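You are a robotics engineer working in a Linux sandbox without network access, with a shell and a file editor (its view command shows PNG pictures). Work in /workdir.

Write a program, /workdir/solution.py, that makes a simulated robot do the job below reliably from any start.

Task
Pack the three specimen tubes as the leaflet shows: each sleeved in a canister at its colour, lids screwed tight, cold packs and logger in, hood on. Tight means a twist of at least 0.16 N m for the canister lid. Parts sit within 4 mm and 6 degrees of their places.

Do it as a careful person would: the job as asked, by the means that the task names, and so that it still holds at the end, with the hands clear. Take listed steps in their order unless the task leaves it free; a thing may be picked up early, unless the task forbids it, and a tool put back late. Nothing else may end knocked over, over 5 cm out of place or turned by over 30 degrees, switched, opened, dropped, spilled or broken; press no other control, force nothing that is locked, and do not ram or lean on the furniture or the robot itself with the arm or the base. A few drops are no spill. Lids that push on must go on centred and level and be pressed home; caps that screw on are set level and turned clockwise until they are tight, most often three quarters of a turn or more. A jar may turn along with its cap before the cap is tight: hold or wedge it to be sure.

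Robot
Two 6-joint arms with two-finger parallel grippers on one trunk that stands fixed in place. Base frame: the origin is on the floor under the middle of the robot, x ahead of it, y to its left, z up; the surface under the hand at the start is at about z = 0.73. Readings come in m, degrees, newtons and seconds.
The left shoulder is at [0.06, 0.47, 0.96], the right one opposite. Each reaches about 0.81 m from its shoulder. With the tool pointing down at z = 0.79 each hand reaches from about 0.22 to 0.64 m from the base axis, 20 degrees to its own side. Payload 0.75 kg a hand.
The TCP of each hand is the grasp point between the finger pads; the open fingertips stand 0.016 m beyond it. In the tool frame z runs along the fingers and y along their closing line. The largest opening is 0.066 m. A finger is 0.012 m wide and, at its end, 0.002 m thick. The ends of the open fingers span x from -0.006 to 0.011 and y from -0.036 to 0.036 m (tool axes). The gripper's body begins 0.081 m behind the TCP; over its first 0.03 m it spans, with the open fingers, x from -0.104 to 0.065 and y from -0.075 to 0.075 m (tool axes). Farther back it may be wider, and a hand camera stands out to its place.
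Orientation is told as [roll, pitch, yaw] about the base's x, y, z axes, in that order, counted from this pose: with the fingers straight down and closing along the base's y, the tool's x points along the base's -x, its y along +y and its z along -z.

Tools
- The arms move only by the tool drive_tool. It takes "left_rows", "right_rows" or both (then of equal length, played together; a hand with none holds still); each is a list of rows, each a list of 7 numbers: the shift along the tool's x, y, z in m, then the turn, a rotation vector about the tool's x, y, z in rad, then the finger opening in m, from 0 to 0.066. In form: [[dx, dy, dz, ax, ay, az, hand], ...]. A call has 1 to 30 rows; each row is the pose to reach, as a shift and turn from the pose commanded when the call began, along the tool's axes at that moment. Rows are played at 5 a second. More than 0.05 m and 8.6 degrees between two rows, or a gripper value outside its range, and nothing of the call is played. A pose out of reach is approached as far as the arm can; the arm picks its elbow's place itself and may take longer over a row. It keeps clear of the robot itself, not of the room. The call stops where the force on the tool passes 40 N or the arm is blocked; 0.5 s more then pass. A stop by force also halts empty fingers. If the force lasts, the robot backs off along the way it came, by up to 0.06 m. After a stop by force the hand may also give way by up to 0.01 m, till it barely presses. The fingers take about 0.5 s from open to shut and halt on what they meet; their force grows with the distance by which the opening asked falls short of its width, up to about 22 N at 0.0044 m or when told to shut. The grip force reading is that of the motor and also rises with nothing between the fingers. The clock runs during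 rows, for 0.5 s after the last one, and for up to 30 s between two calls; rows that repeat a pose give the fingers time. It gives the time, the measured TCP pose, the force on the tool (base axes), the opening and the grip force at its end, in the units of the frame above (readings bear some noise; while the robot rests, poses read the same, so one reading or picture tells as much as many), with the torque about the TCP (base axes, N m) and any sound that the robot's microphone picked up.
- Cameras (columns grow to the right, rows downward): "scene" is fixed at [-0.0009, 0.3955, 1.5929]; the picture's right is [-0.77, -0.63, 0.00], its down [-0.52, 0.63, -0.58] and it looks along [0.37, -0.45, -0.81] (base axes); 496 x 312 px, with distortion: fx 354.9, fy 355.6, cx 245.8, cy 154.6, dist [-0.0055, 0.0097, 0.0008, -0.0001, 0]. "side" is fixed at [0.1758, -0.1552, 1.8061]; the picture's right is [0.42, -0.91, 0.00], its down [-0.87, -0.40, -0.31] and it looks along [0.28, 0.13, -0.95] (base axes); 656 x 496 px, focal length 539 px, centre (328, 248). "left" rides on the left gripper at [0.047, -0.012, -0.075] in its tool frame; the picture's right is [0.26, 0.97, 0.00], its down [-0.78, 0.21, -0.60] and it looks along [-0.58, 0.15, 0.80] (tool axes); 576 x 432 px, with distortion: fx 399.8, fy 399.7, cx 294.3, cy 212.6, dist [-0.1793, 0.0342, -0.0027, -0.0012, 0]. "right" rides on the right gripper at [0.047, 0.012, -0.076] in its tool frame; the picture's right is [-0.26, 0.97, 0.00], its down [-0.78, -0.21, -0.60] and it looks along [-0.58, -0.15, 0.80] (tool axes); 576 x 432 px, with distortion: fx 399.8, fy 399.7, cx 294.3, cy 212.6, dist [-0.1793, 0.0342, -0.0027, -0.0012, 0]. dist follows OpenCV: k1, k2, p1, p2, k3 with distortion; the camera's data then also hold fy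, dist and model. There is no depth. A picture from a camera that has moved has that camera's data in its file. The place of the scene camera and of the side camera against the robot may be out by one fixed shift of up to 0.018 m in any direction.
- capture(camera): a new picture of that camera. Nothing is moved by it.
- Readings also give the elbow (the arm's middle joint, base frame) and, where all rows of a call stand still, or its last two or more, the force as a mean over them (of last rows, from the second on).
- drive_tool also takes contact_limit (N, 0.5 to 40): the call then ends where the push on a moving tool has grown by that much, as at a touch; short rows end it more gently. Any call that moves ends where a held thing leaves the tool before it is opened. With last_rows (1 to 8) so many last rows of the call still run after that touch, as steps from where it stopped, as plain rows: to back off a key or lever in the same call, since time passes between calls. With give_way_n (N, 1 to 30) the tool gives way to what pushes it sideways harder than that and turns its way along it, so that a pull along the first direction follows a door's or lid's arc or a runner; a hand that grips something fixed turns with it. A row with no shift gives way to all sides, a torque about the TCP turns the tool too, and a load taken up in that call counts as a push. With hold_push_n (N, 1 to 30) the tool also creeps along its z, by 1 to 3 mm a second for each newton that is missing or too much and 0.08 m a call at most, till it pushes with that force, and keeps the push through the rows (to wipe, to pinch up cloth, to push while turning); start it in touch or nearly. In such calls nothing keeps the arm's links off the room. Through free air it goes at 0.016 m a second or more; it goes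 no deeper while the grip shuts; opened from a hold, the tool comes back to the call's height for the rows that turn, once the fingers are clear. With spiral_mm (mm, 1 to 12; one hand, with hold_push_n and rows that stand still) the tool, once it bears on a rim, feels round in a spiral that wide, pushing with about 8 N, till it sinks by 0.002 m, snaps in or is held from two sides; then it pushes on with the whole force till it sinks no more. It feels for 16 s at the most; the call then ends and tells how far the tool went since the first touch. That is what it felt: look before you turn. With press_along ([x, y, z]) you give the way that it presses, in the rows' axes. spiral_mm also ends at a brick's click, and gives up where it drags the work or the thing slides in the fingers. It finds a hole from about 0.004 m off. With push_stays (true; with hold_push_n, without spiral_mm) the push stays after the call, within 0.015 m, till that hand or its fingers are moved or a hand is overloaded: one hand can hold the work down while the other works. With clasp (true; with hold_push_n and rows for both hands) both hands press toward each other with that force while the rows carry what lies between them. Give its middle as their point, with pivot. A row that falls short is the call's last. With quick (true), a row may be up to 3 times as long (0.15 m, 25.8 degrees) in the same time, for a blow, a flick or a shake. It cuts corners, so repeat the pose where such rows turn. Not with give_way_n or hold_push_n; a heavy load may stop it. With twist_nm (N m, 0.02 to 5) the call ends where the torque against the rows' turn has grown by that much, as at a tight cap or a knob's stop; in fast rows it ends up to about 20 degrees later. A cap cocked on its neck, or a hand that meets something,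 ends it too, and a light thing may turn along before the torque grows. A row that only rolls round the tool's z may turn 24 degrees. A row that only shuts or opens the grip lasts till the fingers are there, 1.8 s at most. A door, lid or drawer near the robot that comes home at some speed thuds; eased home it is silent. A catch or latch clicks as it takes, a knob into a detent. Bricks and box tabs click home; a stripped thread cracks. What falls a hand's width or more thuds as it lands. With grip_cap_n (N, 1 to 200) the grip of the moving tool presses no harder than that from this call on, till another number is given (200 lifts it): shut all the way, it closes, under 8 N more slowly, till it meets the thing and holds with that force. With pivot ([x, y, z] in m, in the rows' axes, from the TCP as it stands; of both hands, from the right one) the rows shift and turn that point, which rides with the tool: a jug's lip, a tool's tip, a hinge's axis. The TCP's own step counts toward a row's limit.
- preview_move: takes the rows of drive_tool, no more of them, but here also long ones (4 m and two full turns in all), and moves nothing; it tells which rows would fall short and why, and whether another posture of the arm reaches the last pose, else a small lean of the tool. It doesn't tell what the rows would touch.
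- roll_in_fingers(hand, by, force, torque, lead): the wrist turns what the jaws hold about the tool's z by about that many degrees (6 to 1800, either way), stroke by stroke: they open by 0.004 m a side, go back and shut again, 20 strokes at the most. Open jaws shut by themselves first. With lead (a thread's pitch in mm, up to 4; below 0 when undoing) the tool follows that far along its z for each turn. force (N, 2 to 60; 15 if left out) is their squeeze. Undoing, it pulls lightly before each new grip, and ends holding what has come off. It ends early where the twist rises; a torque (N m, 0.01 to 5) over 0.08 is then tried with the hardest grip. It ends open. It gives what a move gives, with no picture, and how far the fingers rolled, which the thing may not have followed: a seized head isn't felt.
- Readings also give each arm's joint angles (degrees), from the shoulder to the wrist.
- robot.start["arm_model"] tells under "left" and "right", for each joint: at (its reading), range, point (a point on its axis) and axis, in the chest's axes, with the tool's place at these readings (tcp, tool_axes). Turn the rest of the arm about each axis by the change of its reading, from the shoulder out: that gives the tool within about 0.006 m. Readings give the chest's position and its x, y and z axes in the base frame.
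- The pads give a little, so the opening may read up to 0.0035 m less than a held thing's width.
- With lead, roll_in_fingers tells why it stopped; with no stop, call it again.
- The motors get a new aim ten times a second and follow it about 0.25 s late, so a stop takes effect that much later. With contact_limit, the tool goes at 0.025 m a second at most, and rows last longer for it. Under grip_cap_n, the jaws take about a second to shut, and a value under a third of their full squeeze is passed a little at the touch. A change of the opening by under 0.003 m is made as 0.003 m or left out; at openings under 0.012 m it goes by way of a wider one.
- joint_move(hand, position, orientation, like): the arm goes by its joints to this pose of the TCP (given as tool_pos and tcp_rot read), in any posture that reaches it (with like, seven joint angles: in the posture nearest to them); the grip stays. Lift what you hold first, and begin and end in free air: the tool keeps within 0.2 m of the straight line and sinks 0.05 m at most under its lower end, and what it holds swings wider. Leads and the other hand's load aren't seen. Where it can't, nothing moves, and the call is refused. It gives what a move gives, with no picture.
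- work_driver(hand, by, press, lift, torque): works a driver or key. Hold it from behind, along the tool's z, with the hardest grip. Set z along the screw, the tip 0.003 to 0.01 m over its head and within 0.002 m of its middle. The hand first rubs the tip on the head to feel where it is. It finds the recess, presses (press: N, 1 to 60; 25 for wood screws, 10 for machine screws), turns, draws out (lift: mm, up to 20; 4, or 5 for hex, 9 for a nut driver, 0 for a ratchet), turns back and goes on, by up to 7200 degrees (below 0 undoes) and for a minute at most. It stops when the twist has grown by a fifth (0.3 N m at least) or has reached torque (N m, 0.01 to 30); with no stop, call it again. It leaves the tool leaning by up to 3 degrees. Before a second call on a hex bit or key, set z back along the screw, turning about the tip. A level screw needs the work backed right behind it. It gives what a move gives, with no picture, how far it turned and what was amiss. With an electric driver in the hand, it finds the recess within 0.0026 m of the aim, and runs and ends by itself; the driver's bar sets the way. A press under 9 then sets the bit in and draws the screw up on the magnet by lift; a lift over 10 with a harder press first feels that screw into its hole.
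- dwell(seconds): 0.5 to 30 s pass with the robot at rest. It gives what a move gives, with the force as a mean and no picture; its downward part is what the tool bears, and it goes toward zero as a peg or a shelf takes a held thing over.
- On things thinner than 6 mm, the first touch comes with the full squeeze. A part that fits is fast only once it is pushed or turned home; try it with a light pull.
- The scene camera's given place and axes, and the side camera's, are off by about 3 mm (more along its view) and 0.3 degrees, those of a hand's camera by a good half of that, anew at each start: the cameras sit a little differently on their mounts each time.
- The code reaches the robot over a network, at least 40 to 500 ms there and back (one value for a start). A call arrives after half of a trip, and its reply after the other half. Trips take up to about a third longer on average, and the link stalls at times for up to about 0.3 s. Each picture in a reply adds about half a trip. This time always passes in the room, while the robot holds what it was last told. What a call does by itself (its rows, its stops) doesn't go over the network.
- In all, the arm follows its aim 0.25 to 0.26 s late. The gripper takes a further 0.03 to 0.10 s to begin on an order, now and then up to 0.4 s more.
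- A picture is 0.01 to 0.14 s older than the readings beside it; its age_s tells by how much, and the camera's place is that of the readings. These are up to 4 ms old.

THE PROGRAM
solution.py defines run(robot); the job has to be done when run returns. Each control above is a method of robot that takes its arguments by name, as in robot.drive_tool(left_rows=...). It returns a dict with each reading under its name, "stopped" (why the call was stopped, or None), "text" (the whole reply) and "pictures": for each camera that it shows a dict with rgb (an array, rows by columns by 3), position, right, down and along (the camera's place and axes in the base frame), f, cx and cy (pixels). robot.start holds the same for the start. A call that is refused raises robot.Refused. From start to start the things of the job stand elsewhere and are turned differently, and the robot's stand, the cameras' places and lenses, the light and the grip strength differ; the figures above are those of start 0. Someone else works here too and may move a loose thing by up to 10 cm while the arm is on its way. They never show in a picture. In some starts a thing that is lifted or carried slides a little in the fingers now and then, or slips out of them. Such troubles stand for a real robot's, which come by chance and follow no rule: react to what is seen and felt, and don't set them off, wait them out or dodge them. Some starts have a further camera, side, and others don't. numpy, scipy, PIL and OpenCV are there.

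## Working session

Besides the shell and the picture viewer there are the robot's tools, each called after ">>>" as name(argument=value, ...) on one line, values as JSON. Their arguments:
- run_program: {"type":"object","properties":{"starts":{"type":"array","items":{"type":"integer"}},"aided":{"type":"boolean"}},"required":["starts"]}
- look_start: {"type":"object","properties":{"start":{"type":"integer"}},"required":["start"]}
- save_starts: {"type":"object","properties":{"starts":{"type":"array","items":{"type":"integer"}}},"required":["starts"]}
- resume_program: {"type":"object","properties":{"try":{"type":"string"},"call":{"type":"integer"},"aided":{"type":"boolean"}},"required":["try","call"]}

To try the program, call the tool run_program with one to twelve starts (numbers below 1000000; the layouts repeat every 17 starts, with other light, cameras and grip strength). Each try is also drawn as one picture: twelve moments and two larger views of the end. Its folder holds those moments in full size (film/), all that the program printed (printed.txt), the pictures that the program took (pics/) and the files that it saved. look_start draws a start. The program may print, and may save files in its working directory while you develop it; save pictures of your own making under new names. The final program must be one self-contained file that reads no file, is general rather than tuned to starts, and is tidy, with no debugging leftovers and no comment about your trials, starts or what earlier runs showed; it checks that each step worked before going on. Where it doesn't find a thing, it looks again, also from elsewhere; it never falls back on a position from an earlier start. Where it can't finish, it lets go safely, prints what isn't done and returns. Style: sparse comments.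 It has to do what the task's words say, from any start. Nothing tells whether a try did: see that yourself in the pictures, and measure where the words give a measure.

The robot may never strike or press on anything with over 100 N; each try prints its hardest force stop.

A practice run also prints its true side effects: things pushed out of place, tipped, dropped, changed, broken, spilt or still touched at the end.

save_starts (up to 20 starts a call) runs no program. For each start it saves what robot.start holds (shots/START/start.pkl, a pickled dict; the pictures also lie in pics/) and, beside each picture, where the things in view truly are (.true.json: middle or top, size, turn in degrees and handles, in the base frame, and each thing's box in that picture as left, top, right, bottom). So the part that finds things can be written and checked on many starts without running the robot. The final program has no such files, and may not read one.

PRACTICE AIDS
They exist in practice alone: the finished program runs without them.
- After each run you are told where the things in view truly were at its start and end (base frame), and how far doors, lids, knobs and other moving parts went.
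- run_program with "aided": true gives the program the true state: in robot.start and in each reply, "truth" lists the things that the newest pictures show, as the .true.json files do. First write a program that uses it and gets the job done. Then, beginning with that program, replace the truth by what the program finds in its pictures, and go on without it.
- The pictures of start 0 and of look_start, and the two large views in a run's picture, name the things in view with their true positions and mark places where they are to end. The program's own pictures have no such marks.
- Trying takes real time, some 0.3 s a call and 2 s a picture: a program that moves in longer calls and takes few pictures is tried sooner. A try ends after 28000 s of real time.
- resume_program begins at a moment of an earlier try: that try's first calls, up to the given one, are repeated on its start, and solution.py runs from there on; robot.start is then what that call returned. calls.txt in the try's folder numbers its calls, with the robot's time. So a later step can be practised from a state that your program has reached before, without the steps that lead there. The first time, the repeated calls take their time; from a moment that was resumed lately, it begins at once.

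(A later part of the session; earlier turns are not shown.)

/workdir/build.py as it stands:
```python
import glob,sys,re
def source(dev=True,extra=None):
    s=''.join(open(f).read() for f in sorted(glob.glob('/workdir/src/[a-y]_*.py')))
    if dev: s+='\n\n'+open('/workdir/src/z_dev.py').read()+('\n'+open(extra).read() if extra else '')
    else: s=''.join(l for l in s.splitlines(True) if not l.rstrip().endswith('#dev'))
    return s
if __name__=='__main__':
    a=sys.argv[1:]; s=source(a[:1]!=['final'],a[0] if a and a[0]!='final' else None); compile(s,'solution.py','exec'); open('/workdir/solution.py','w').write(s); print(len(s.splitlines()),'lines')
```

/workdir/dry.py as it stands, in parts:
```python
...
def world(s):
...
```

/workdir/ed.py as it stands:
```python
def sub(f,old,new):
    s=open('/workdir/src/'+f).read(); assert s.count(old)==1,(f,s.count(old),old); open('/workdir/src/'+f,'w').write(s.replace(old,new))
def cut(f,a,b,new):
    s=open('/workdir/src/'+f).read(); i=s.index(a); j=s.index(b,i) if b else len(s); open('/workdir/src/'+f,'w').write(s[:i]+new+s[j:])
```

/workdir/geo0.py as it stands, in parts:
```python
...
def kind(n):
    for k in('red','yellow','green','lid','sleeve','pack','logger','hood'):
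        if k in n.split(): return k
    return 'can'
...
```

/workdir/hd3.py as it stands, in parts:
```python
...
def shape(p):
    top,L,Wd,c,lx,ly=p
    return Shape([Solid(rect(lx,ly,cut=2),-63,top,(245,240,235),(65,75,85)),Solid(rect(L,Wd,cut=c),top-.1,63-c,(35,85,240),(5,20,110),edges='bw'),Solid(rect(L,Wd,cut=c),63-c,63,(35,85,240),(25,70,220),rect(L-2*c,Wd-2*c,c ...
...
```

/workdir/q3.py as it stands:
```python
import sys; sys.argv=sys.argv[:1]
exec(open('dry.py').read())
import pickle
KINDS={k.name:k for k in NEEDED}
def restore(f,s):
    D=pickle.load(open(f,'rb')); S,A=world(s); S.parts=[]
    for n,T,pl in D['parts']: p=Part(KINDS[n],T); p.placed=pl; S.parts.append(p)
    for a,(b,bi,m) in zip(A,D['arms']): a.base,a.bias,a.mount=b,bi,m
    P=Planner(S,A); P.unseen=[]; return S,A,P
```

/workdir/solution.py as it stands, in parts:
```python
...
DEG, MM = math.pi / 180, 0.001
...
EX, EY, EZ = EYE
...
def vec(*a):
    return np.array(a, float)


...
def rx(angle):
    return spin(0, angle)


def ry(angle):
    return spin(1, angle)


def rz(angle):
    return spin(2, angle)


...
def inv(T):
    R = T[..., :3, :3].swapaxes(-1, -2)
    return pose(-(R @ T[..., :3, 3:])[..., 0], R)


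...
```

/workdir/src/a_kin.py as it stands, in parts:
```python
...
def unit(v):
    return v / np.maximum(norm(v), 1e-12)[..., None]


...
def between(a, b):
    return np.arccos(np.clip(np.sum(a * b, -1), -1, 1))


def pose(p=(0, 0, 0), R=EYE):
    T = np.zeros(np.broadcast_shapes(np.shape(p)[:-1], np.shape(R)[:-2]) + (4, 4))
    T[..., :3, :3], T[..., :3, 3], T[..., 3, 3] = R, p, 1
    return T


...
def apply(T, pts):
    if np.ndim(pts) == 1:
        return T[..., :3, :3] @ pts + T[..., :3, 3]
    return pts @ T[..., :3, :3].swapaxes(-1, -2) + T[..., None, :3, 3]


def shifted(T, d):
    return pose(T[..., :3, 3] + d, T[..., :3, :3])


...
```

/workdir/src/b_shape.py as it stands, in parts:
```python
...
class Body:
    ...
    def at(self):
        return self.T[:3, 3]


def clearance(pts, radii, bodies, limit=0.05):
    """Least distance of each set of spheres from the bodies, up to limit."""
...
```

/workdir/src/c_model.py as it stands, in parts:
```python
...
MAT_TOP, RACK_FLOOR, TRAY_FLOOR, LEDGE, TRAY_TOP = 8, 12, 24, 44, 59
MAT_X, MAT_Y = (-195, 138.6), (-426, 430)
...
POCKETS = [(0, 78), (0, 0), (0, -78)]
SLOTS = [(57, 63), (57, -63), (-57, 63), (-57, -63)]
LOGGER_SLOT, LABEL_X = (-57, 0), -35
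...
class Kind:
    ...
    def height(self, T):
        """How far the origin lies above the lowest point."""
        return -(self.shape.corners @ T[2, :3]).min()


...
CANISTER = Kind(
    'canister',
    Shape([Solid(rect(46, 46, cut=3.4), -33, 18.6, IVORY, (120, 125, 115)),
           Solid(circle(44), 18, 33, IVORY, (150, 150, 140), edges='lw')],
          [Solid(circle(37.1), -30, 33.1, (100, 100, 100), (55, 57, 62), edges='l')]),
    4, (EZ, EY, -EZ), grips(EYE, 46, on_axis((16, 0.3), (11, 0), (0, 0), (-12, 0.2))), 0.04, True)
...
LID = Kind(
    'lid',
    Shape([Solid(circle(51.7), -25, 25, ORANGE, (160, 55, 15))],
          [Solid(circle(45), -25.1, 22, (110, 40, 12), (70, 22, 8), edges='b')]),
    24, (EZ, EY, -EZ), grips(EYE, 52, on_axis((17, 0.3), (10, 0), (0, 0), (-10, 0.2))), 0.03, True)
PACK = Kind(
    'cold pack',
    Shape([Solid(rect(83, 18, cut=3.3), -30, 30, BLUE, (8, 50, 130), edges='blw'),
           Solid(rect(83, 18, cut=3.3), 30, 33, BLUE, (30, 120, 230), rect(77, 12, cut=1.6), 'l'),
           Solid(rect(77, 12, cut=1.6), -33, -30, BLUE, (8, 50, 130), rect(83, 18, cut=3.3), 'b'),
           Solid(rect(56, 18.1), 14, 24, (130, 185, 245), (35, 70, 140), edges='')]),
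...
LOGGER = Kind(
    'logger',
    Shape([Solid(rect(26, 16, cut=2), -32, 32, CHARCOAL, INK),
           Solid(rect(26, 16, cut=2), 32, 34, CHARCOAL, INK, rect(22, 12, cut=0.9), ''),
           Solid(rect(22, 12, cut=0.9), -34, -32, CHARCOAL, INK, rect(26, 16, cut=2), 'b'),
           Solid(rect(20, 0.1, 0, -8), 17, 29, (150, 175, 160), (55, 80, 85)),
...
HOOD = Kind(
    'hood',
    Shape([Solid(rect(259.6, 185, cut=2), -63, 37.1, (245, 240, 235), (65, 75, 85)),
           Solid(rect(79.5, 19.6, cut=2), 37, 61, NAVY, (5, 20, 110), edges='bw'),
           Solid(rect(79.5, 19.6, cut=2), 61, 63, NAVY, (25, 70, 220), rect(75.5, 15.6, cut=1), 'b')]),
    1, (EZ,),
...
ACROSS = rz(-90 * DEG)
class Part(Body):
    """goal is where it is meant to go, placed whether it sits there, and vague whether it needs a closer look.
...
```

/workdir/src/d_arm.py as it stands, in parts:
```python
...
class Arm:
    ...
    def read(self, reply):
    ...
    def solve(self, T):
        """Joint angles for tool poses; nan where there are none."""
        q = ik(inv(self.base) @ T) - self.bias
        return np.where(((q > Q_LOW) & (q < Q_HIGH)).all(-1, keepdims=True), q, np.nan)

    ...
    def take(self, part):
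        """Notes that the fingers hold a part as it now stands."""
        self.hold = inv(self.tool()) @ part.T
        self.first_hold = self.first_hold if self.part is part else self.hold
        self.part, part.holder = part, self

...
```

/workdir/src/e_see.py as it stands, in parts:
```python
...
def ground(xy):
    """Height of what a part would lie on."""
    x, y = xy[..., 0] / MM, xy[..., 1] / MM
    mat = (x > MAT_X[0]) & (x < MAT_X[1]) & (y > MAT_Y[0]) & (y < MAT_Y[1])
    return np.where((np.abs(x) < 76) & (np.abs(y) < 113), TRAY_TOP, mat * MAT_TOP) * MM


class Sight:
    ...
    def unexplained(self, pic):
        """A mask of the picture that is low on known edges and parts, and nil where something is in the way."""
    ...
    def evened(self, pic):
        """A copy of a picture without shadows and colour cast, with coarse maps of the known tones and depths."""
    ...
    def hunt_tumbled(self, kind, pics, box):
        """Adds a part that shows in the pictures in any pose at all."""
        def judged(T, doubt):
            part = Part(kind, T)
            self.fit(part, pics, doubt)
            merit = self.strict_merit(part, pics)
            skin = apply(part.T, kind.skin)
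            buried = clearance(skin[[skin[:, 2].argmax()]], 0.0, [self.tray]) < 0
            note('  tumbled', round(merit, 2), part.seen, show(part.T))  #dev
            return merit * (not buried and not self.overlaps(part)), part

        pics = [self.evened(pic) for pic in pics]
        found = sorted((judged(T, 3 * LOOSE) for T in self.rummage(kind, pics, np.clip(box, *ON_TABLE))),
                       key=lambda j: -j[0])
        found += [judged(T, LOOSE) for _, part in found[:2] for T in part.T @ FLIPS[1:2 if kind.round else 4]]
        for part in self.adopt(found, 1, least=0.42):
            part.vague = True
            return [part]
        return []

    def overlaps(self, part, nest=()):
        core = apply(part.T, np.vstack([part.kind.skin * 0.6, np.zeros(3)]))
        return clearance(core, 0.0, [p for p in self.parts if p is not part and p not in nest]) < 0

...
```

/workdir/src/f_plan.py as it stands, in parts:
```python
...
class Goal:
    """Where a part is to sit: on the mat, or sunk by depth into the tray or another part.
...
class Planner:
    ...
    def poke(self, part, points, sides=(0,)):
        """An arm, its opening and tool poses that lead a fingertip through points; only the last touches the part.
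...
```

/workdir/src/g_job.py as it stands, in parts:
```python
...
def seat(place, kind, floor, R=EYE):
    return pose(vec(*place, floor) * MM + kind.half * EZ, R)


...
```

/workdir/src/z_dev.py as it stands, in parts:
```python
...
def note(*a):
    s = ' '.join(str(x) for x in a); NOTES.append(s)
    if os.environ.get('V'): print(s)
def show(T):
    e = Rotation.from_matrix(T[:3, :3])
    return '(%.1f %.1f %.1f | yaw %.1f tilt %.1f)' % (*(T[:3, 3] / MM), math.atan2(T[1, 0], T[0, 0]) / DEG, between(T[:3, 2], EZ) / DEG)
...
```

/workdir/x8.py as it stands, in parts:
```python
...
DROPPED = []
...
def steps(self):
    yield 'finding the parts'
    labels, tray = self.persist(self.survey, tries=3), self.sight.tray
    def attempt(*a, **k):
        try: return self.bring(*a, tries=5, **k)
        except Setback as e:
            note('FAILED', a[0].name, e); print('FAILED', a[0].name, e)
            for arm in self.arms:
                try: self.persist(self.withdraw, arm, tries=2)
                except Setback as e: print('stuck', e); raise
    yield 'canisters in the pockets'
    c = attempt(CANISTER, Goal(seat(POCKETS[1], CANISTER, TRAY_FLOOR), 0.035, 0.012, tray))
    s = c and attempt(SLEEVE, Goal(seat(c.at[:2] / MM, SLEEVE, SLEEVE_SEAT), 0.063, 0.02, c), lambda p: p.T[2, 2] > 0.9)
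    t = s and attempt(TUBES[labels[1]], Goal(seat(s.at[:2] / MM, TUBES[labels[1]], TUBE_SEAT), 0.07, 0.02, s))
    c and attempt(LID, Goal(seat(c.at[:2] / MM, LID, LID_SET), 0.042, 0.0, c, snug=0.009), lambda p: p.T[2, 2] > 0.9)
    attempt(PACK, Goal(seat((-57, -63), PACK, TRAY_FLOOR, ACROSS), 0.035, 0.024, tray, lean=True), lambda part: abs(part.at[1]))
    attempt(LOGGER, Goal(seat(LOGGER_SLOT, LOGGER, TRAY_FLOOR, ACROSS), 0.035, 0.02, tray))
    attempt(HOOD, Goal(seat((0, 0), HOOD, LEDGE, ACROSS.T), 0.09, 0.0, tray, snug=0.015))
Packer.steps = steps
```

```bash
cd /workdir && export OMP_NUM_THREADS=1 && python - <<'E'
from ed import *
sub('e_see.py','''            skin = apply(part.T, kind.skin)
            buried = clearance(skin[[skin[:, 2].argmax()]], 0.0, [self.tray]) < 0
''','''            buried = clearance(part.at[None], 0.0, [self.tray]) < -3 * MM
''')
sub('e_see.py','''        pics = [self.evened(pic) for pic in pics]
        found = sorted(''','''        pics = [self.evened(pic) for pic in pics]
        for pic in pics:
            pic.mask = self.unexplained(pic)
        found = sorted(''')
E
R="015_start7 015_start10 015_start13 015_start16 015_start3"; N=1 python ru.py below logger $R | cut -c1-700
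```

```text
== 015_start7 250 logger 2 2s [('(-153.9 -20.1 34.4 | yaw 99.7 tilt 51.7)', 0.56)] TRUE [([-155.0, -24.0, 33.0], 90.0, 113)]
rummage logger [((1.79), '(-153.0 -13.9 29.6 | yaw 95.5 tilt 52.1)'), ((1.71), '(-153.1 -12.5 30.8 | yaw 106.1 tilt 50.1)'), ((1.73), '(-153.2 -17.0 33.5 | yaw 115.5 tilt 46.9)'), ((1.64), '(-150.5 -20.2 21.6 | yaw 143.3 tilt 105.3)'), ((1.69), '(-153.7 -19.6 33.1 | yaw 95.8 tilt 51.3)'), ((1.6), '(-152.5 -19.5 23.6 | yaw -10.6 tilt 78.7)'), ((1.77), '(-153.0 -15.1 25.5 | yaw -89.9 tilt 118.9)'), ((1.38), '(-151.7 -28.9 23.4 | yaw -52.1 tilt 68.7)'), ((1.64), '(-153.5 -18.9 33.4 | yaw 94.0 tilt 42.7)'), ((1.66), '(-150.6 -20.5 27.3 | yaw -51.2 tilt 115.5)')]
  tumbled 0.56 139 (-153.9 -20.1 34.4 | yaw 99.7 tilt 51.7)
  tumbled 0.49 139 (-154.0 -21.6 34.7 | yaw 99.9 tilt 57.3)
  tumbled 0.49 139 (-154.1 -21.8 35.0 | yaw 99.8 tilt 57.9)
  tumbled 0.48 163 (-152.9 -20.0 26.0 | yaw 106.9 tilt 111.0)
  tumbled 0.41 178 (-152.8 -21.5 30.2 | yaw 91.8 tilt 58.9)
  tumbled 0.5 165 (-152.7 -23.1 25.3 | yaw -57.4 tilt 79.3)
  tumbled 0.46 130 (-153.5 -20.9 25.8 | yaw -101.5 tilt 112.3)
  tumbled 0.5 133 (-153.7 -23.3 28.9 | yaw -79.3 tilt 73.0)
  tumbled 0.42 118 (-153.9 -21.3 32.7 | yaw 86.4 tilt 57.1)
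  tumbled 0.5 162 (-153.4 -21.4 28.3 | yaw -78.1 tilt 113.1)
  tumbled 0.44 144 (-153.8 -22.0 30.6 | yaw 99.8 tilt 114.1)
  tumbled 0.47 149 (-153.6 -22.1 30.3 | yaw -79.5 tilt 113.8)
  tumbled 0.47 146 (-154.2 -22.0 34.3 | yaw -81.7 tilt 59.3)
  tumbled 0.52 100 (-154.0 -22.9 30.5 | yaw -92.1 tilt 67.6)
  tumbled 0.42 192 (-152.5 -22.4 26.8 | yaw 93.5 tilt 67.7)
  tumbled 0.49 140 (-153.5 -21.4 28.7 | yaw 101.0 tilt 113.0)
== 015_start10 252 logger 2 2s [('(-130.1 -58.7 27.0 | yaw -93.6 tilt 104.0)', 0.49)] TRUE [([-129.0, -60.0, 29.0], -91.0, 115)]
rummage logger [((1.21), '(-128.1 -59.5 34.2 | yaw -91.6 tilt 31.4)'), ((1.21), '(-125.4 -61.2 35.6 | yaw -4.0 tilt 16.2)'), ((1.25), '(-131.1 -58.8 31.9 | yaw 90.0 tilt 37.0)'), ((0.94), '(-108.4 -64.6 15.3 | yaw 67.4 tilt 98.6)'), ((1.21), '(-129.5 -60.8 32.2 | yaw 83.3 tilt 38.1)'), ((1.24), '(-130.5 -59.0 32.0 | yaw 90.3 tilt 38.2)'), ((1.16), '(-132.8 -60.0 33.9 | yaw 72.1 tilt 35.3)'), ((1.03), '(-119.5 -59.5 23.7 | yaw -92.9 tilt 59.2)'), ((1.17), '(-129.5 -60.5 29.3 | yaw -80.5 tilt 131.1)'), ((1.02), '(-113.5 -73.0 21.7 | yaw -104.1 tilt 107.6)')]
  tumbled 0.3 139 (-129.3 -59.9 28.7 | yaw -93.8 tilt 53.2)
  tumbled 0.21 137 (-130.2 -65.5 38.2 | yaw -7.4 tilt 25.5)
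  tumbled 0.39 272 (-141.5 -59.1 34.2 | yaw 90.0 tilt 63.8)
  tumbled 0.55 125 (-87.1 -64.4 15.7 | yaw 86.6 tilt 71.1)
  tumbled 0.38 240 (-140.0 -56.9 28.0 | yaw 88.0 tilt 65.3)
  tumbled 0.39 272 (-141.6 -59.2 34.5 | yaw 90.6 tilt 63.7)
  tumbled 0.39 267 (-141.7 -59.7 35.0 | yaw 87.2 tilt 63.5)
  tumbled 0.41 96 (-121.6 -60.1 26.4 | yaw -88.0 tilt 67.9)
  tumbled 0.49 278 (-130.1 -58.7 27.0 | yaw -93.6 tilt 104.0)
  tumbled 0.19 161 (-106.3 -74.4 22.2 | yaw -114.5 tilt 112.0)
  tumbled 0.49 140 (-126.4 -60.0 28.6 | yaw -87.8 tilt 69.2)
  tumbled 0.32 236 (-131.4 -60.3 24.4 | yaw 84.7 tilt 96.4)
  tumbled 0.45 177 (-131.1 -59.6 29.8 | yaw 89.2 tilt 104.5)
  tumbled 0.49 276 (-130.2 -58.7 27.2 | yaw -93.3 tilt 104.4)
  tumbled 0.46 160 (-131.4 -59.8 30.1 | yaw 90.1 tilt 105.9)
  tumbled 0.35 218 (-128.7 -60.7 27.4 | yaw 92.7 tilt 78.1)
== 015_start13 305 logger 2 2s [('(-153.3 -95.4 33.9 | yaw -91.5 tilt 63.7)', 0.49)] TRUE [([-154.0, -95.0, 33.0], 90.0, 114)]
rummage logger [((1.65), '(-151.7 -101.0 31.9 | yaw 63.1 tilt 48.3)'), ((1.63), '(-151.3 -102.1 34.2 | yaw 68.4 tilt 38.9)'), ((1.63), '(-150.9 -101.4 30.0 | yaw -120.2 tilt 54.1)'), ((1.55), '(-152.1 -96.0 37.9 | yaw 61.8 tilt 48.0)'), ((1.61), '(-150.8 -102.5 29.8 | yaw -113.9 tilt 55.1)'), ((1.57), '(-151.1 -96.1 32.4 | yaw 60.6 tilt 49.8)'), ((1.46), '(-152.4 -99.8 35.2 | yaw -60.3 tilt 21.4)'), ((1.59), '(-151.6 -102.2 34.2 | yaw 69.2 tilt 141.4)'), ((1.58), '(-151.1 -101.7 30.6 | yaw -126.9 tilt 53.4)'), ((1.63), '(-151.9 -100.4 32.3 | yaw 61.5 tilt 51.3)')]
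  tumbled 0.3 120 (-151.8 -105.4 33.5 | yaw 76.7 tilt 44.0)
  tumbled 0.31 127 (-152.9 -101.8 40.9 | yaw 75.1 tilt 40.6)
  tumbled 0.3 165 (-152.8 -95.2 33.9 | yaw -123.2 tilt 65.4)
  tumbled 0.42 145 (-152.8 -97.2 37.9 | yaw 76.4 tilt 53.6)
  tumbled 0.49 105 (-153.3 -95.4 33.9 | yaw -91.5 tilt 63.7)
  tumbled 0.45 154 (-152.5 -96.4 36.0 | yaw 75.0 tilt 57.7)
  tumbled 0.31 115 (-151.4 -102.8 35.1 | yaw -81.8 tilt 33.3)
  tumbled 0.41 147 (-152.1 -100.1 38.1 | yaw 71.0 tilt 133.8)
  tumbled 0.33 161 (-152.3 -96.3 35.5 | yaw -119.6 tilt 59.4)
  tumbled 0.43 147 (-152.4 -97.2 36.8 | yaw 74.4 tilt 54.3)
  tumbled 0.42 152 (-154.1 -93.1 37.3 | yaw -90.7 tilt 115.0)
  tumbled 0.41 156 (-154.1 -93.0 37.6 | yaw 87.3 tilt 115.2)
  tumbled 0.44 184 (-154.0 -94.8 31.5 | yaw 115.2 tilt 68.6)
  tumbled 0.44 153 (-153.9 -93.0 37.3 | yaw 85.9 tilt 114.9)
  tumbled 0.4 169 (-154.2 -93.0 37.4 | yaw -91.5 tilt 115.1)
  tumbled 0.44 141 (-153.0 -95.6 34.8 | yaw -97.6 tilt 61.9)
== 015_start16 279 logger 2 3s [('(-130.6 -58.5 26.7 | yaw -93.0 tilt 103.5)', 0.52)] TRUE [([-129.0, -60.0, 29.0], -90.0, 115)]
rummage logger [((1.29), '(-129.1 -60.6 35.3 | yaw -79.0 tilt 33.6)'), ((1.32), '(-129.5 -60.6 30.4 | yaw -86.6 tilt 139.6)'), ((1.31), '(-129.7 -59.0 33.0 | yaw -86.6 tilt 142.1)'), ((1.27), '(-130.4 -59.6 33.6 | yaw -102.8 tilt 141.9)'), ((1.08), '(-116.2 -73.4 19.1 | yaw 81.2 tilt 103.2)'), ((1.07), '(-111.1 -76.4 18.3 | yaw 23.1 tilt 83.5)'), ((1.28), '(-132.3 -60.7 31.2 | yaw -77.6 tilt 44.1)'), ((1.31), '(-128.8 -59.1 32.7 | yaw 96.7 tilt 147.2)'), ((1.33), '(-128.9 -59.7 33.2 | yaw 101.2 tilt 37.1)'), ((1.19), '(-131.6 -59.2 33.8 | yaw 118.6 tilt 40.0)')]
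  tumbled 0.27 117 (-130.6 -59.8 28.2 | yaw -88.1 tilt 43.2)
  tumbled 0.51 261 (-130.8 -58.8 27.2 | yaw -91.7 tilt 103.9)
  tumbled 0.5 280 (-130.9 -59.6 27.4 | yaw -89.8 tilt 104.4)
  tumbled 0.52 251 (-130.6 -58.5 26.7 | yaw -93.0 tilt 103.5)
  tumbled 0.17 211 (-108.3 -73.5 20.1 | yaw 41.1 tilt 95.6)
  tumbled 0.22 161 (-109.2 -76.9 21.5 | yaw 27.7 tilt 89.0)
  tumbled 0.48 154 (-138.4 -59.9 33.3 | yaw -88.5 tilt 55.7)
  tumbled 0.46 144 (-135.6 -59.9 30.4 | yaw 91.8 tilt 128.4)
  tumbled 0.15 120 (-126.1 -58.7 29.5 | yaw 110.2 tilt 39.9)
  tumbled 0.43 232 (-142.3 -59.6 35.5 | yaw 94.3 tilt 63.7)
  tumbled 0.48 156 (-127.6 -59.7 29.0 | yaw -88.2 tilt 71.4)
  tumbled 0.32 246 (-132.3 -59.1 27.2 | yaw 89.1 tilt 92.5)
  tumbled 0.47 172 (-130.9 -58.6 28.1 | yaw 85.7 tilt 101.2)
  tumbled 0.49 152 (-127.8 -59.7 29.4 | yaw -87.9 tilt 71.9)
  tumbled 0.33 261 (-132.1 -59.2 26.9 | yaw 89.5 tilt 92.7)
  tumbled 0.46 192 (-131.0 -58.8 27.8 | yaw 86.4 tilt 101.7)
== 015_start3 334 logger 2 2s [('(-148.0 -64.7 30.5 | yaw -78.5 tilt 122.9)', 0.45)] TRUE [([-156.0, -60.0, 46.0], -90.0, 0)]
rummage logger [((0.73), '(-68.3 -107.3 22.2 | yaw -78.7 tilt 107.2)'), ((0.73), '(-68.6 -109.8 21.8 | yaw -81.3 tilt 72.1)'), ((0.52), '(-149.3 -62.4 27.8 | yaw 139.8 tilt 113.8)'), ((0.48), '(-150.8 -72.8 34.4 | yaw 146.7 tilt 141.6)'), ((0.42), '(-74.0 -181.6 29.4 | yaw 140.5 tilt 65.9)'), ((0.4), '(-70.9 -180.8 34.8 | yaw 4.8 tilt 29.6)'), ((0.7), '(-67.0 -108.6 18.4 | yaw -79.8 tilt 76.4)'), ((0.73), '(-68.8 -108.8 20.8 | yaw -83.6 tilt 77.2)'), ((0.4), '(-75.7 -180.1 29.1 | yaw 151.6 tilt 59.5)'), ((0.4), '(-67.4 -181.3 33.2 | yaw -13.5 tilt 43.0)')]
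  tumbled 0.41 28 (-66.7 -107.8 20.8 | yaw -79.8 tilt 101.2)
  tumbled 0.58 62 (-67.5 -108.8 17.2 | yaw -84.8 tilt 85.8)
  tumbled 0.38 140 (-148.8 -64.7 30.5 | yaw 102.5 tilt 123.1)
  tumbled 0.28 198 (-152.9 -70.2 40.6 | yaw 128.6 tilt 141.6)
  tumbled 0.15 27 (-76.5 -187.8 32.9 | yaw 125.3 tilt 63.2)
  tumbled 0.08 22 (-70.1 -182.4 36.6 | yaw 1.1 tilt 26.6)
  tumbled 0.59 56 (-67.3 -109.1 15.9 | yaw -85.4 tilt 87.5)
  tumbled 0.57 61 (-67.8 -109.8 17.3 | yaw -86.1 tilt 86.9)
  tumbled 0.0 0 (-77.4 -185.3 32.5 | yaw 135.3 tilt 60.2)
  tumbled 0.08 19 (-67.5 -181.8 33.3 | yaw -9.4 tilt 43.2)
  tumbled 0.34 119 (-148.0 -64.6 30.9 | yaw 100.3 tilt 55.1)
  tumbled 0.3 132 (-148.5 -64.0 34.6 | yaw -88.7 tilt 52.8)
  tumbled 0.45 147 (-148.0 -64.7 30.5 | yaw -78.5 tilt 122.9)
  tumbled 0.3 148 (-152.8 -69.3 39.9 | yaw 129.2 tilt 39.9)
  tumbled 0.28 169 (-153.4 -66.2 43.6 | yaw -58.7 tilt 39.1)
  tumbled 0.29 173 (-152.6 -69.7 40.3 | yaw -51.7 tilt 141.0)
```

```bash
cd /workdir && export OMP_NUM_THREADS=1 && python - <<'E'
from ed import *
sub('e_see.py','''            note('  tumbled', round(merit, 2), part.seen, show(part.T))  #dev
            return merit * (not buried and not self.overlaps(part)), part
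''','''            sunk = ground(part.at) * (abs(part.at[0] - MAT_X[0] * MM) > 0.04) + kind.height(part.T) - part.at[2]
            note('  tumbled', round(merit, 2), part.seen, show(part.T), round(sunk / MM))  #dev
            return merit * (not buried and not self.overlaps(part)) * np.interp(sunk / MM, (1.5, 6), (1, 0.75)), part
''')
sub('e_see.py','''            sunk = ground(part.at) * (abs(part.at[0] - MAT_X[0] * MM) > 0.04) + kind.height(part.T) - part.at[2]
''','''            corners = apply(part.T, kind.shape.corners)
            sunk = np.max(np.minimum(ground(corners), MAT_TOP * MM) - corners[:, 2])
''')
s=open('x8.py').read()
a=s.index("    c = attempt(CANISTER"); b=s.index("    attempt(PACK")
s=s[:a]+s[b:]
s=s[:s.index("    attempt(HOOD")]+"Packer.steps = steps\n"
s=s.replace("    attempt(LOGGER","    DROPPED.clear()\n    attempt(PACK, Goal(seat((57, -63), PACK, TRAY_FLOOR, ACROSS), 0.035, 0.024, tray, lean=True), lambda part: abs(part.at[1]))\n    attempt(LOGGER")
open('x9.py','w').write(s)
E
cat x9.py | tail -12; R="015_start7 015_start10 015_start13 015_start16 015_start3"; python ru.py below logger,pack $R | cut -c1-700; python build.py x9.py
```

```text
        try: return self.bring(*a, tries=5, **k)
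        except Setback as e:
            note('FAILED', a[0].name, e); print('FAILED', a[0].name, e)
            for arm in self.arms:
                try: self.persist(self.withdraw, arm, tries=2)
                except Setback as e: print('stuck', e); raise
    yield 'canisters in the pockets'
    attempt(PACK, Goal(seat((-57, -63), PACK, TRAY_FLOOR, ACROSS), 0.035, 0.024, tray, lean=True), lambda part: abs(part.at[1]))
    DROPPED.clear()
    attempt(PACK, Goal(seat((57, -63), PACK, TRAY_FLOOR, ACROSS), 0.035, 0.024, tray, lean=True), lambda part: abs(part.at[1]))
    attempt(LOGGER, Goal(seat(LOGGER_SLOT, LOGGER, TRAY_FLOOR, ACROSS), 0.035, 0.02, tray))
Packer.steps = steps
== 015_start7 208 cold pack 2 3s [('(-97.6 -226.9 45.1 | yaw -90.0 tilt 0.7)', 0.62)] TRUE [([-98.0, -227.0, 45.0], -90.0, 0)]
== 015_start7 250 logger 2 2s [('(-153.7 -23.3 28.9 | yaw -79.3 tilt 73.0)', 0.5)] TRUE [([-155.0, -24.0, 33.0], 90.0, 113)]
== 015_start10 213 cold pack 2 3s [('(-94.6 -227.1 45.0 | yaw -89.9 tilt 2.2)', 0.55)] TRUE [([-96.0, -227.0, 45.0], -90.0, 0)]
== 015_start10 252 logger 2 3s [('(-130.1 -58.7 27.0 | yaw -93.6 tilt 104.0)', 0.49)] TRUE [([-129.0, -60.0, 29.0], -91.0, 115)]
== 015_start13 231 cold pack 2 3s [('(-111.1 -228.0 43.5 | yaw -90.1 tilt 37.4)', 0.66)] TRUE [([-112.0, -228.0, 43.0], -90.0, 37)]
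== 015_start13 305 logger 2 2s [('(-153.3 -95.4 33.9 | yaw -91.5 tilt 63.7)', 0.49)] TRUE [([-154.0, -95.0, 33.0], 90.0, 114)]
== 015_start16 242 cold pack 2 3s [('(-149.5 -227.3 45.5 | yaw 89.5 tilt 7.4)', 0.62)] TRUE [([-154.0, -227.0, 45.0], -90.0, 0)]
== 015_start16 279 logger 2 2s [('(-130.6 -58.5 26.7 | yaw -93.0 tilt 103.5)', 0.52)] TRUE [([-129.0, -60.0, 29.0], -90.0, 115)]
== 015_start3 236 cold pack 2 3s [('(-81.7 -226.3 42.6 | yaw 89.5 tilt 40.6)', 0.5)] TRUE [([-81.0, -226.0, 42.0], -90.0, 40)]
== 015_start3 334 logger 2 2s [] TRUE [([-156.0, -60.0, 46.0], -90.0, 0)]
2697 lines
```

```bash
cd /workdir && export OMP_NUM_THREADS=1 && cat dry.py | head -50; cat q6.py | head -30
```

```text
# planner dry run on true layouts with ideal kinematics
import build,dev,sys,time; exec(build.source())
class R: pass
def world(s):
    r=R(); r.start=dev.start(s); o=dev.off(s)+[.455,-.07,.73]; W=pose(o); S=Sight(); A=[Arm(r,h,W) for h in('left','right')]; A[0].other,A[1].other=A[1],A[0]
    for a in A: a.q=a.home
    K={'square':CANISTER,'sleeve':SLEEVE,'lid':LID,'pack':PACK,'logger':LOGGER,'hood':HOOD,**TUBES}
    for t in dev.truth(s):
        k=[K[w] for w in t['name'].split() if w in K][-1] if 'lid' not in t['name'] else LID
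        T=pose(np.array(t['centre'])-o,rz(t['yaw']*DEG)@(rx(90*DEG) if t['tilt']>60 else EYE)); 
        if t['tilt']>60 and k is SLEEVE: T=pose(T[:3,3],rx(-90*DEG))
        S.parts.append(Part(k,T))
    for y in(.29,.2): S.parts.append(Part(LID,pose((-.135,y,.033))))
    return S,A
def goals(S):
    t=S.tray
    for p in POCKETS[::-1]: yield CANISTER,Goal(seat(p,CANISTER,24),.035,.012,t)
    for p in POCKETS[::-1]: yield SLEEVE,Goal(seat(p,SLEEVE,28),.063,.02,t)
    for p,c in list(zip(POCKETS,COLOURS))[::-1]: yield TUBES[c],Goal(seat(p,TUBES[c],34),.07,.02,t)
    for p in POCKETS[::-1]: yield LID,Goal(seat(p,LID,77),.047,0,t)
    for p in sorted(SLOTS,key=lambda p:(-p[1],-p[0])): yield PACK,Goal(seat(p,PACK,24,ACROSS),.035,.024,t,lean=True)
    yield LOGGER,Goal(seat(LOGGER_SLOT,LOGGER,24,ACROSS),.035,.02,t)
    yield HOOD,Goal(seat((0,0),HOOD,44,ACROSS),.09,0,t)
for s in map(int,sys.argv[1:]) if __name__=='__main__' else ():
    S,A=world(s); P=Planner(S,A); P.unseen=[]; t0=time.time(); out=[]
    for kind,goal in goals(S):
        c=sorted([p for p in S.parts if p.kind is kind and not p.placed],key=lambda p:(abs(p.T[2,2])>.5 if kind is PACK else 0,abs(p.at[1]))); t=time.time()
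        part=c[0]; txt=''
        d=lambda w:'%s%d'%(w.arm.name[0].upper(),between((w.T@w.grip)[:3,2],-EZ)/DEG)
        for leg in range(7):
            plan=P.plan(part,goal)
            if plan.take is None: txt+=' FAIL'; break
            a=plan.take.arm
            if not part.holder:
                txt+=' [%.1f]'%plan.cost*(leg==0)+d(plan.take); a.q=a.solve(shifted(plan.take.T@plan.take.grip,.04*EZ)); a.part,a.hold,part.holder,a.width=part,inv(plan.take.grip),a,plan.take.width; continue
            a.part=None
            if plan.meet: b=a.other; txt+='~'+d(plan.meet); b.part,b.hold,part.holder,b.width=part,inv(plan.meet.grip),b,plan.meet.width; continue
            part.holder=None; part.T=plan.leave.goal.T; up=(plan.leave.T[2,3]-part.T[2,3])/MM; ln=between(plan.leave.T[:3,2],EZ)/DEG
            txt+='>'+d(plan.leave)+('+%d'%up if up>1 else '')+('/%d'%ln if ln>1 else '')
            if plan.leave.goal is goal: break
            txt+='(%d,%d)'%tuple(part.at[:2]/MM)
        part.T=goal.T; part.placed=True; part.holder=None
        for a in A: a.part=None
        out.append(kind.name[:3]+txt+(' %.0fs'%(time.time()-t) if time.time()-t>3 else ''))
    print(s,'%.0fs'%(time.time()-t0),'; '.join(out),flush=True)
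exec(open('q3.py').read())
import time
S,A,P=restore('s28.pkl',11)
for p in S.parts:
    if p.kind is PACK: print(show(p.T),p.placed)
for place in sorted(SLOTS,key=lambda p:(-p[1],-p[0])):
    goal=Goal(seat(place,PACK,24,ACROSS),.035,.024,S.tray,lean=True)
    for slack in (0,.0015,.003):
        P.slack=slack
        part=[p for p in S.parts if p.kind is PACK and not p.placed][0]
        t=time.time(); pl=P.plan(part,goal)
        print(place,slack,round(pl.cost,1),pl.meet and 'meet',pl.leave and (pl.leave.arm.name,show(pl.leave.T),show(pl.leave.grip)),round(time.time()-t,1),flush=True)
        if pl.take: break
```

```bash
cd /workdir && export OMP_NUM_THREADS=1 && cat > q10.py <<'E'
exec(open('dry.py').read().split("for s in map(int")[0])
CASES=[(LOGGER,pose(vec(-155,-24,33)*MM,rx(-113*DEG)@rz(90*DEG))),(LOGGER,pose(vec(-154,-95,33)*MM,rx(114*DEG)@rz(90*DEG))),(LOGGER,pose(vec(-129,-60,29)*MM,ry(115*DEG)@rz(-90*DEG))),(LOGGER,pose(vec(-181,-60,27)*MM,ry(-118*DEG)@rz(-90*DEG))),
 (LOGGER,pose(vec(-140,0,16)*MM,rx(90*DEG))),(LOGGER,pose(vec(-140,0,16)*MM,rx(-90*DEG))),
 (PACK,pose(vec(-112,-228,43)*MM,ry(-37*DEG)@ACROSS)),(PACK,pose(vec(-81,-226,42)*MM,ry(40*DEG)@ACROSS)),(PACK,pose(vec(-168,-343,43)*MM,ry(-37*DEG)@ACROSS)),(PACK,pose(vec(-137,-343,43)*MM,ry(39*DEG)@ACROSS))]
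for s in map(int,sys.argv[1:]):
  for kind,T0 in CASES:
    S,A=world(s); P=Planner(S,A); P.unseen=[]
    S.parts=[p for p in S.parts if p.kind in (HOOD,)]
    for pk in POCKETS: p=Part(LID,seat(pk,LID,77)); p.placed=True; S.parts.append(p)
    if kind is LOGGER:
        for pk in SLOTS: p=Part(PACK,seat(pk,PACK,24,ACROSS)); p.placed=True; S.parts.append(p)
    goal=Goal(seat(LOGGER_SLOT,LOGGER,24,ACROSS),.035,.02,S.tray) if kind is LOGGER else Goal(seat(SLOTS[0],PACK,24,ACROSS),.035,.024,S.tray,lean=True)
    part=Part(kind,T0); S.parts.append(part); txt=''; t=time.time()
    d=lambda w:'%s%d'%(w.arm.name[0].upper(),between((w.T@w.grip)[:3,2],-EZ)/DEG)
    for leg in range(7):
            plan=P.plan(part,goal)
            if plan.take is None:
                txt+=' FAIL'; P.slack+=.0015
                if P.slack>.004: break
                continue
            a=plan.take.arm
            if not part.holder:
                txt+=' [%.1f] depth %d '%(plan.cost,plan.take.goal.depth/MM)*(1)+d(plan.take)+'w%d'%(plan.take.width/MM); a.q=a.solve(shifted(plan.take.T@plan.take.grip,.04*EZ)); a.part,a.hold,part.holder,a.width=part,inv(plan.take.grip),a,plan.take.width; continue
            a.part=None
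            if plan.meet: b=a.other; txt+='~'+d(plan.meet); b.part,b.hold,part.holder,b.width=part,inv(plan.meet.grip),b,plan.meet.width; continue
            part.holder=None; part.T=plan.leave.goal.T
            txt+='>'+d(plan.leave)
            if plan.leave.goal is goal: break
    print(s,kind.name,show(T0),txt,'%.0fs'%(time.time()-t),flush=True)
E
python q10.py 0 7 > a.txt & python q10.py 11 3 > b.txt; wait; cat a.txt b.txt
```

```text
0 logger (-155.0 -24.0 33.0 | yaw -90.0 tilt 113.0)  [6.2] depth 6 L15w16~R87>R0 12s
0 logger (-154.0 -95.0 33.0 | yaw -90.0 tilt 114.0)  [6.7] depth 6 R8w16~L90>L35 5s
0 logger (-129.0 -60.0 29.0 | yaw -90.0 tilt 115.0)  [8.3] depth 26 R9w26~L70>L35 6s
0 logger (-181.0 -60.0 27.0 | yaw -90.0 tilt 118.0)  [7.2] depth 6 R12w26~L80>L35 5s
0 logger (-140.0 0.0 16.0 | yaw 0.0 tilt 90.0)  [6.1] depth 18 L0w26~R36>R0 12s
0 logger (-140.0 0.0 16.0 | yaw 0.0 tilt 90.0)  [6.6] depth 18 L6w26~R84>R0 12s
0 cold pack (-112.0 -228.0 43.0 | yaw -90.0 tilt 37.0)  [5.2] depth 14 R45w18>R27 7s
0 cold pack (-81.0 -226.0 42.0 | yaw -90.0 tilt 40.0)  FAIL FAIL FAIL 4s
0 cold pack (-168.0 -343.0 43.0 | yaw -90.0 tilt 37.0)  FAIL FAIL FAIL 3s
0 cold pack (-137.0 -343.0 43.0 | yaw -90.0 tilt 39.0)  [11.0] depth 14 R74w18~L76>L42 20s
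7 logger (-155.0 -24.0 33.0 | yaw -90.0 tilt 113.0)  [5.7] depth 6 R8w16~L33>L7 11s
7 logger (-154.0 -95.0 33.0 | yaw -90.0 tilt 114.0)  [6.4] depth 6 R8w16~L97>L7 8s
7 logger (-129.0 -60.0 29.0 | yaw -90.0 tilt 115.0)  [7.4] depth 26 R9w26~L97>L7 7s
7 logger (-181.0 -60.0 27.0 | yaw -90.0 tilt 118.0)  [6.6] depth 6 R20w26~L39>L7 11s
7 logger (-140.0 0.0 16.0 | yaw 0.0 tilt 90.0)  [6.5] depth 18 R6w26~L90>L7 11s
7 logger (-140.0 0.0 16.0 | yaw 0.0 tilt 90.0)  [6.1] depth 18 R0w26~L51>L7 10s
7 cold pack (-112.0 -228.0 43.0 | yaw -90.0 tilt 37.0)  [5.1] depth 14 L45w18>L27 3s
7 cold pack (-81.0 -226.0 42.0 | yaw -90.0 tilt 40.0)  FAIL FAIL FAIL 3s
7 cold pack (-168.0 -343.0 43.0 | yaw -90.0 tilt 37.0)  [6.0] depth 14 R41w18~L63>L42 23s
7 cold pack (-137.0 -343.0 43.0 | yaw -90.0 tilt 39.0)  [10.8] depth 14 R74w18~L76>L42 24s
11 logger (-155.0 -24.0 33.0 | yaw -90.0 tilt 113.0)  [6.7] depth 6 L29w16~R98>R7 8s
11 logger (-154.0 -95.0 33.0 | yaw -90.0 tilt 114.0)  [8.0] depth 6 R8w16~L90>L49 2s
11 logger (-129.0 -60.0 29.0 | yaw -90.0 tilt 115.0)  [10.2] depth 26 R9w26~L85>L49 2s
11 logger (-181.0 -60.0 27.0 | yaw -90.0 tilt 118.0)  [8.3] depth 6 R12w26~L59>L49 2s
11 logger (-140.0 0.0 16.0 | yaw 0.0 tilt 90.0)  [8.2] depth 18 R0w26~L64>L49 2s
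11 logger (-140.0 0.0 16.0 | yaw 0.0 tilt 90.0)  [8.0] depth 18 R0w26~L44>L49 2s
11 cold pack (-112.0 -228.0 43.0 | yaw -90.0 tilt 37.0)  [15.3] depth 14 R39w18~L70>L56 2s
11 cold pack (-81.0 -226.0 42.0 | yaw -90.0 tilt 40.0)  FAIL FAIL FAIL 2s
11 cold pack (-168.0 -343.0 43.0 | yaw -90.0 tilt 37.0)  [15.6] depth 14 R45w18~L84>L56 3s
11 cold pack (-137.0 -343.0 43.0 | yaw -90.0 tilt 39.0)  [20.0] depth 14 R74w18~L90>L56 2s
3 logger (-155.0 -24.0 33.0 | yaw -90.0 tilt 113.0)  [6.7] depth 6 L36w16~R79>R0 11s
3 logger (-154.0 -95.0 33.0 | yaw -90.0 tilt 114.0)  [8.0] depth 6 R8w16~L90>L49 2s
3 logger (-129.0 -60.0 29.0 | yaw -90.0 tilt 115.0)  [10.2] depth 26 R9w26~L85>L49 2s
3 logger (-181.0 -60.0 27.0 | yaw -90.0 tilt 118.0)  [8.3] depth 6 R12w26~L59>L49 2s
3 logger (-140.0 0.0 16.0 | yaw 0.0 tilt 90.0)  [8.2] depth 18 R0w26~L64>L49 2s
3 logger (-140.0 0.0 16.0 | yaw 0.0 tilt 90.0)  [8.0] depth 18 R0w26~L44>L49 3s
3 cold pack (-112.0 -228.0 43.0 | yaw -90.0 tilt 37.0)  [6.2] depth 14 R49w18>R35 7s
3 cold pack (-81.0 -226.0 42.0 | yaw -90.0 tilt 40.0)  FAIL FAIL FAIL 4s
3 cold pack (-168.0 -343.0 43.0 | yaw -90.0 tilt 37.0)  [6.2] depth 14 R49w18>R35 8s
3 cold pack (-137.0 -343.0 43.0 | yaw -90.0 tilt 39.0)  [16.3] depth 14 R74w18~L90>L56 14s
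```

```bash
cd /workdir && export OMP_NUM_THREADS=1 && cat > q11.py <<'E'
exec(open('dry.py').read().split("for s in map(int")[0])
CASES=[(PACK,pose(vec(-112,-228,43)*MM,ry(-37*DEG)@ACROSS)),(PACK,pose(vec(-81,-226,42)*MM,ry(40*DEG)@ACROSS)),(PACK,pose(vec(-81,-343,42)*MM,ry(40*DEG)@ACROSS)),(PACK,pose(vec(-168,-343,43)*MM,ry(-37*DEG)@ACROSS)),(PACK,pose(vec(-137,-343,43)*MM,ry(39*DEG)@ACROSS))]
for s in map(int,sys.argv[1:]):
  for kind,T0 in CASES:
    S,A=world(s); P=Planner(S,A); P.unseen=[]
    S.parts=[p for p in S.parts if p.kind in (HOOD,)]
    part=Part(kind,T0); S.parts.append(part)
    up=T0[:3,2]; shift=-.04*up*(1,1,0); way=unit(shift)
    face = part.at - np.abs(way @ part.T[:3, :3]) @ part.shape.hi * way + 0.002 * EZ
    out=[]
    for dz,gapx in((0,.022),(.008,.008)):
      f=face+dz*EZ
      points = [f - gapx * way + 0.03 * EZ, f - gapx * way, f + shift - 0.006 * way]
      try: arm,op,(a,b,c)=P.poke(part,points,(0,1,-1)); out.append((arm.name,op,round(between(b[:3,2],-EZ)/DEG)))
      except Setback as e: out.append('no')
    print(s,show(T0),'hood',show(S.parts[0].T),'gap',round(clearance(apply(T0,PACK.skin),0.,S.parts[:1])/MM),out,flush=True)
E
python q11.py 0 7 > a.txt & python q11.py 11 3 > b.txt; wait; cat a.txt b.txt
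```

```text
0 (-112.0 -228.0 43.0 | yaw -90.0 tilt 37.0) hood (40.0 -295.0 71.0 | yaw -90.0 tilt 0.0) gap 34 [('right', 0.066, 0), ('right', 0.066, 30)]
0 (-81.0 -226.0 42.0 | yaw -90.0 tilt 40.0) hood (40.0 -295.0 71.0 | yaw -90.0 tilt 0.0) gap 2 ['no', 'no']
0 (-81.0 -343.0 42.0 | yaw -90.0 tilt 40.0) hood (40.0 -295.0 71.0 | yaw -90.0 tilt 0.0) gap 2 ['no', 'no']
0 (-168.0 -343.0 43.0 | yaw -90.0 tilt 37.0) hood (40.0 -295.0 71.0 | yaw -90.0 tilt 0.0) gap 50 [('right', 0.066, 0), ('right', 0.066, 10)]
0 (-137.0 -343.0 43.0 | yaw -90.0 tilt 39.0) hood (40.0 -295.0 71.0 | yaw -90.0 tilt 0.0) gap 50 [('right', 0.0, 10), ('right', 0.066, 10)]
7 (-112.0 -228.0 43.0 | yaw -90.0 tilt 37.0) hood (40.0 -295.0 71.0 | yaw -90.0 tilt 0.0) gap 34 [('right', 0.066, 0), ('right', 0.066, 30)]
7 (-81.0 -226.0 42.0 | yaw -90.0 tilt 40.0) hood (40.0 -295.0 71.0 | yaw -90.0 tilt 0.0) gap 2 ['no', 'no']
7 (-81.0 -343.0 42.0 | yaw -90.0 tilt 40.0) hood (40.0 -295.0 71.0 | yaw -90.0 tilt 0.0) gap 2 ['no', 'no']
7 (-168.0 -343.0 43.0 | yaw -90.0 tilt 37.0) hood (40.0 -295.0 71.0 | yaw -90.0 tilt 0.0) gap 50 [('right', 0.066, 0), ('right', 0.066, 0)]
7 (-137.0 -343.0 43.0 | yaw -90.0 tilt 39.0) hood (40.0 -295.0 71.0 | yaw -90.0 tilt 0.0) gap 50 [('right', 0.0, 10), ('right', 0.066, 0)]
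11 (-112.0 -228.0 43.0 | yaw -90.0 tilt 37.0) hood (40.0 -295.0 71.0 | yaw -90.0 tilt 0.0) gap 34 [('right', 0.066, 0), ('right', 0.066, 30)]
11 (-81.0 -226.0 42.0 | yaw -90.0 tilt 40.0) hood (40.0 -295.0 71.0 | yaw -90.0 tilt 0.0) gap 2 ['no', 'no']
11 (-81.0 -343.0 42.0 | yaw -90.0 tilt 40.0) hood (40.0 -295.0 71.0 | yaw -90.0 tilt 0.0) gap 2 ['no', 'no']
11 (-168.0 -343.0 43.0 | yaw -90.0 tilt 37.0) hood (40.0 -295.0 71.0 | yaw -90.0 tilt 0.0) gap 50 [('right', 0.066, 0), ('right', 0.066, 10)]
11 (-137.0 -343.0 43.0 | yaw -90.0 tilt 39.0) hood (40.0 -295.0 71.0 | yaw -90.0 tilt 0.0) gap 50 [('right', 0.066, 10), ('right', 0.066, 10)]
3 (-112.0 -228.0 43.0 | yaw -90.0 tilt 37.0) hood (40.0 -295.0 71.0 | yaw -90.0 tilt 0.0) gap 34 [('right', 0.066, 0), ('right', 0.066, 30)]
3 (-81.0 -226.0 42.0 | yaw -90.0 tilt 40.0) hood (40.0 -295.0 71.0 | yaw -90.0 tilt 0.0) gap 2 ['no', 'no']
3 (-81.0 -343.0 42.0 | yaw -90.0 tilt 40.0) hood (40.0 -295.0 71.0 | yaw -90.0 tilt 0.0) gap 2 ['no', 'no']
3 (-168.0 -343.0 43.0 | yaw -90.0 tilt 37.0) hood (40.0 -295.0 71.0 | yaw -90.0 tilt 0.0) gap 50 [('right', 0.066, 0), ('right', 0.066, 10)]
3 (-137.0 -343.0 43.0 | yaw -90.0 tilt 39.0) hood (40.0 -295.0 71.0 | yaw -90.0 tilt 0.0) gap 50 [('right', 0.066, 10), ('right', 0.066, 10)]
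```

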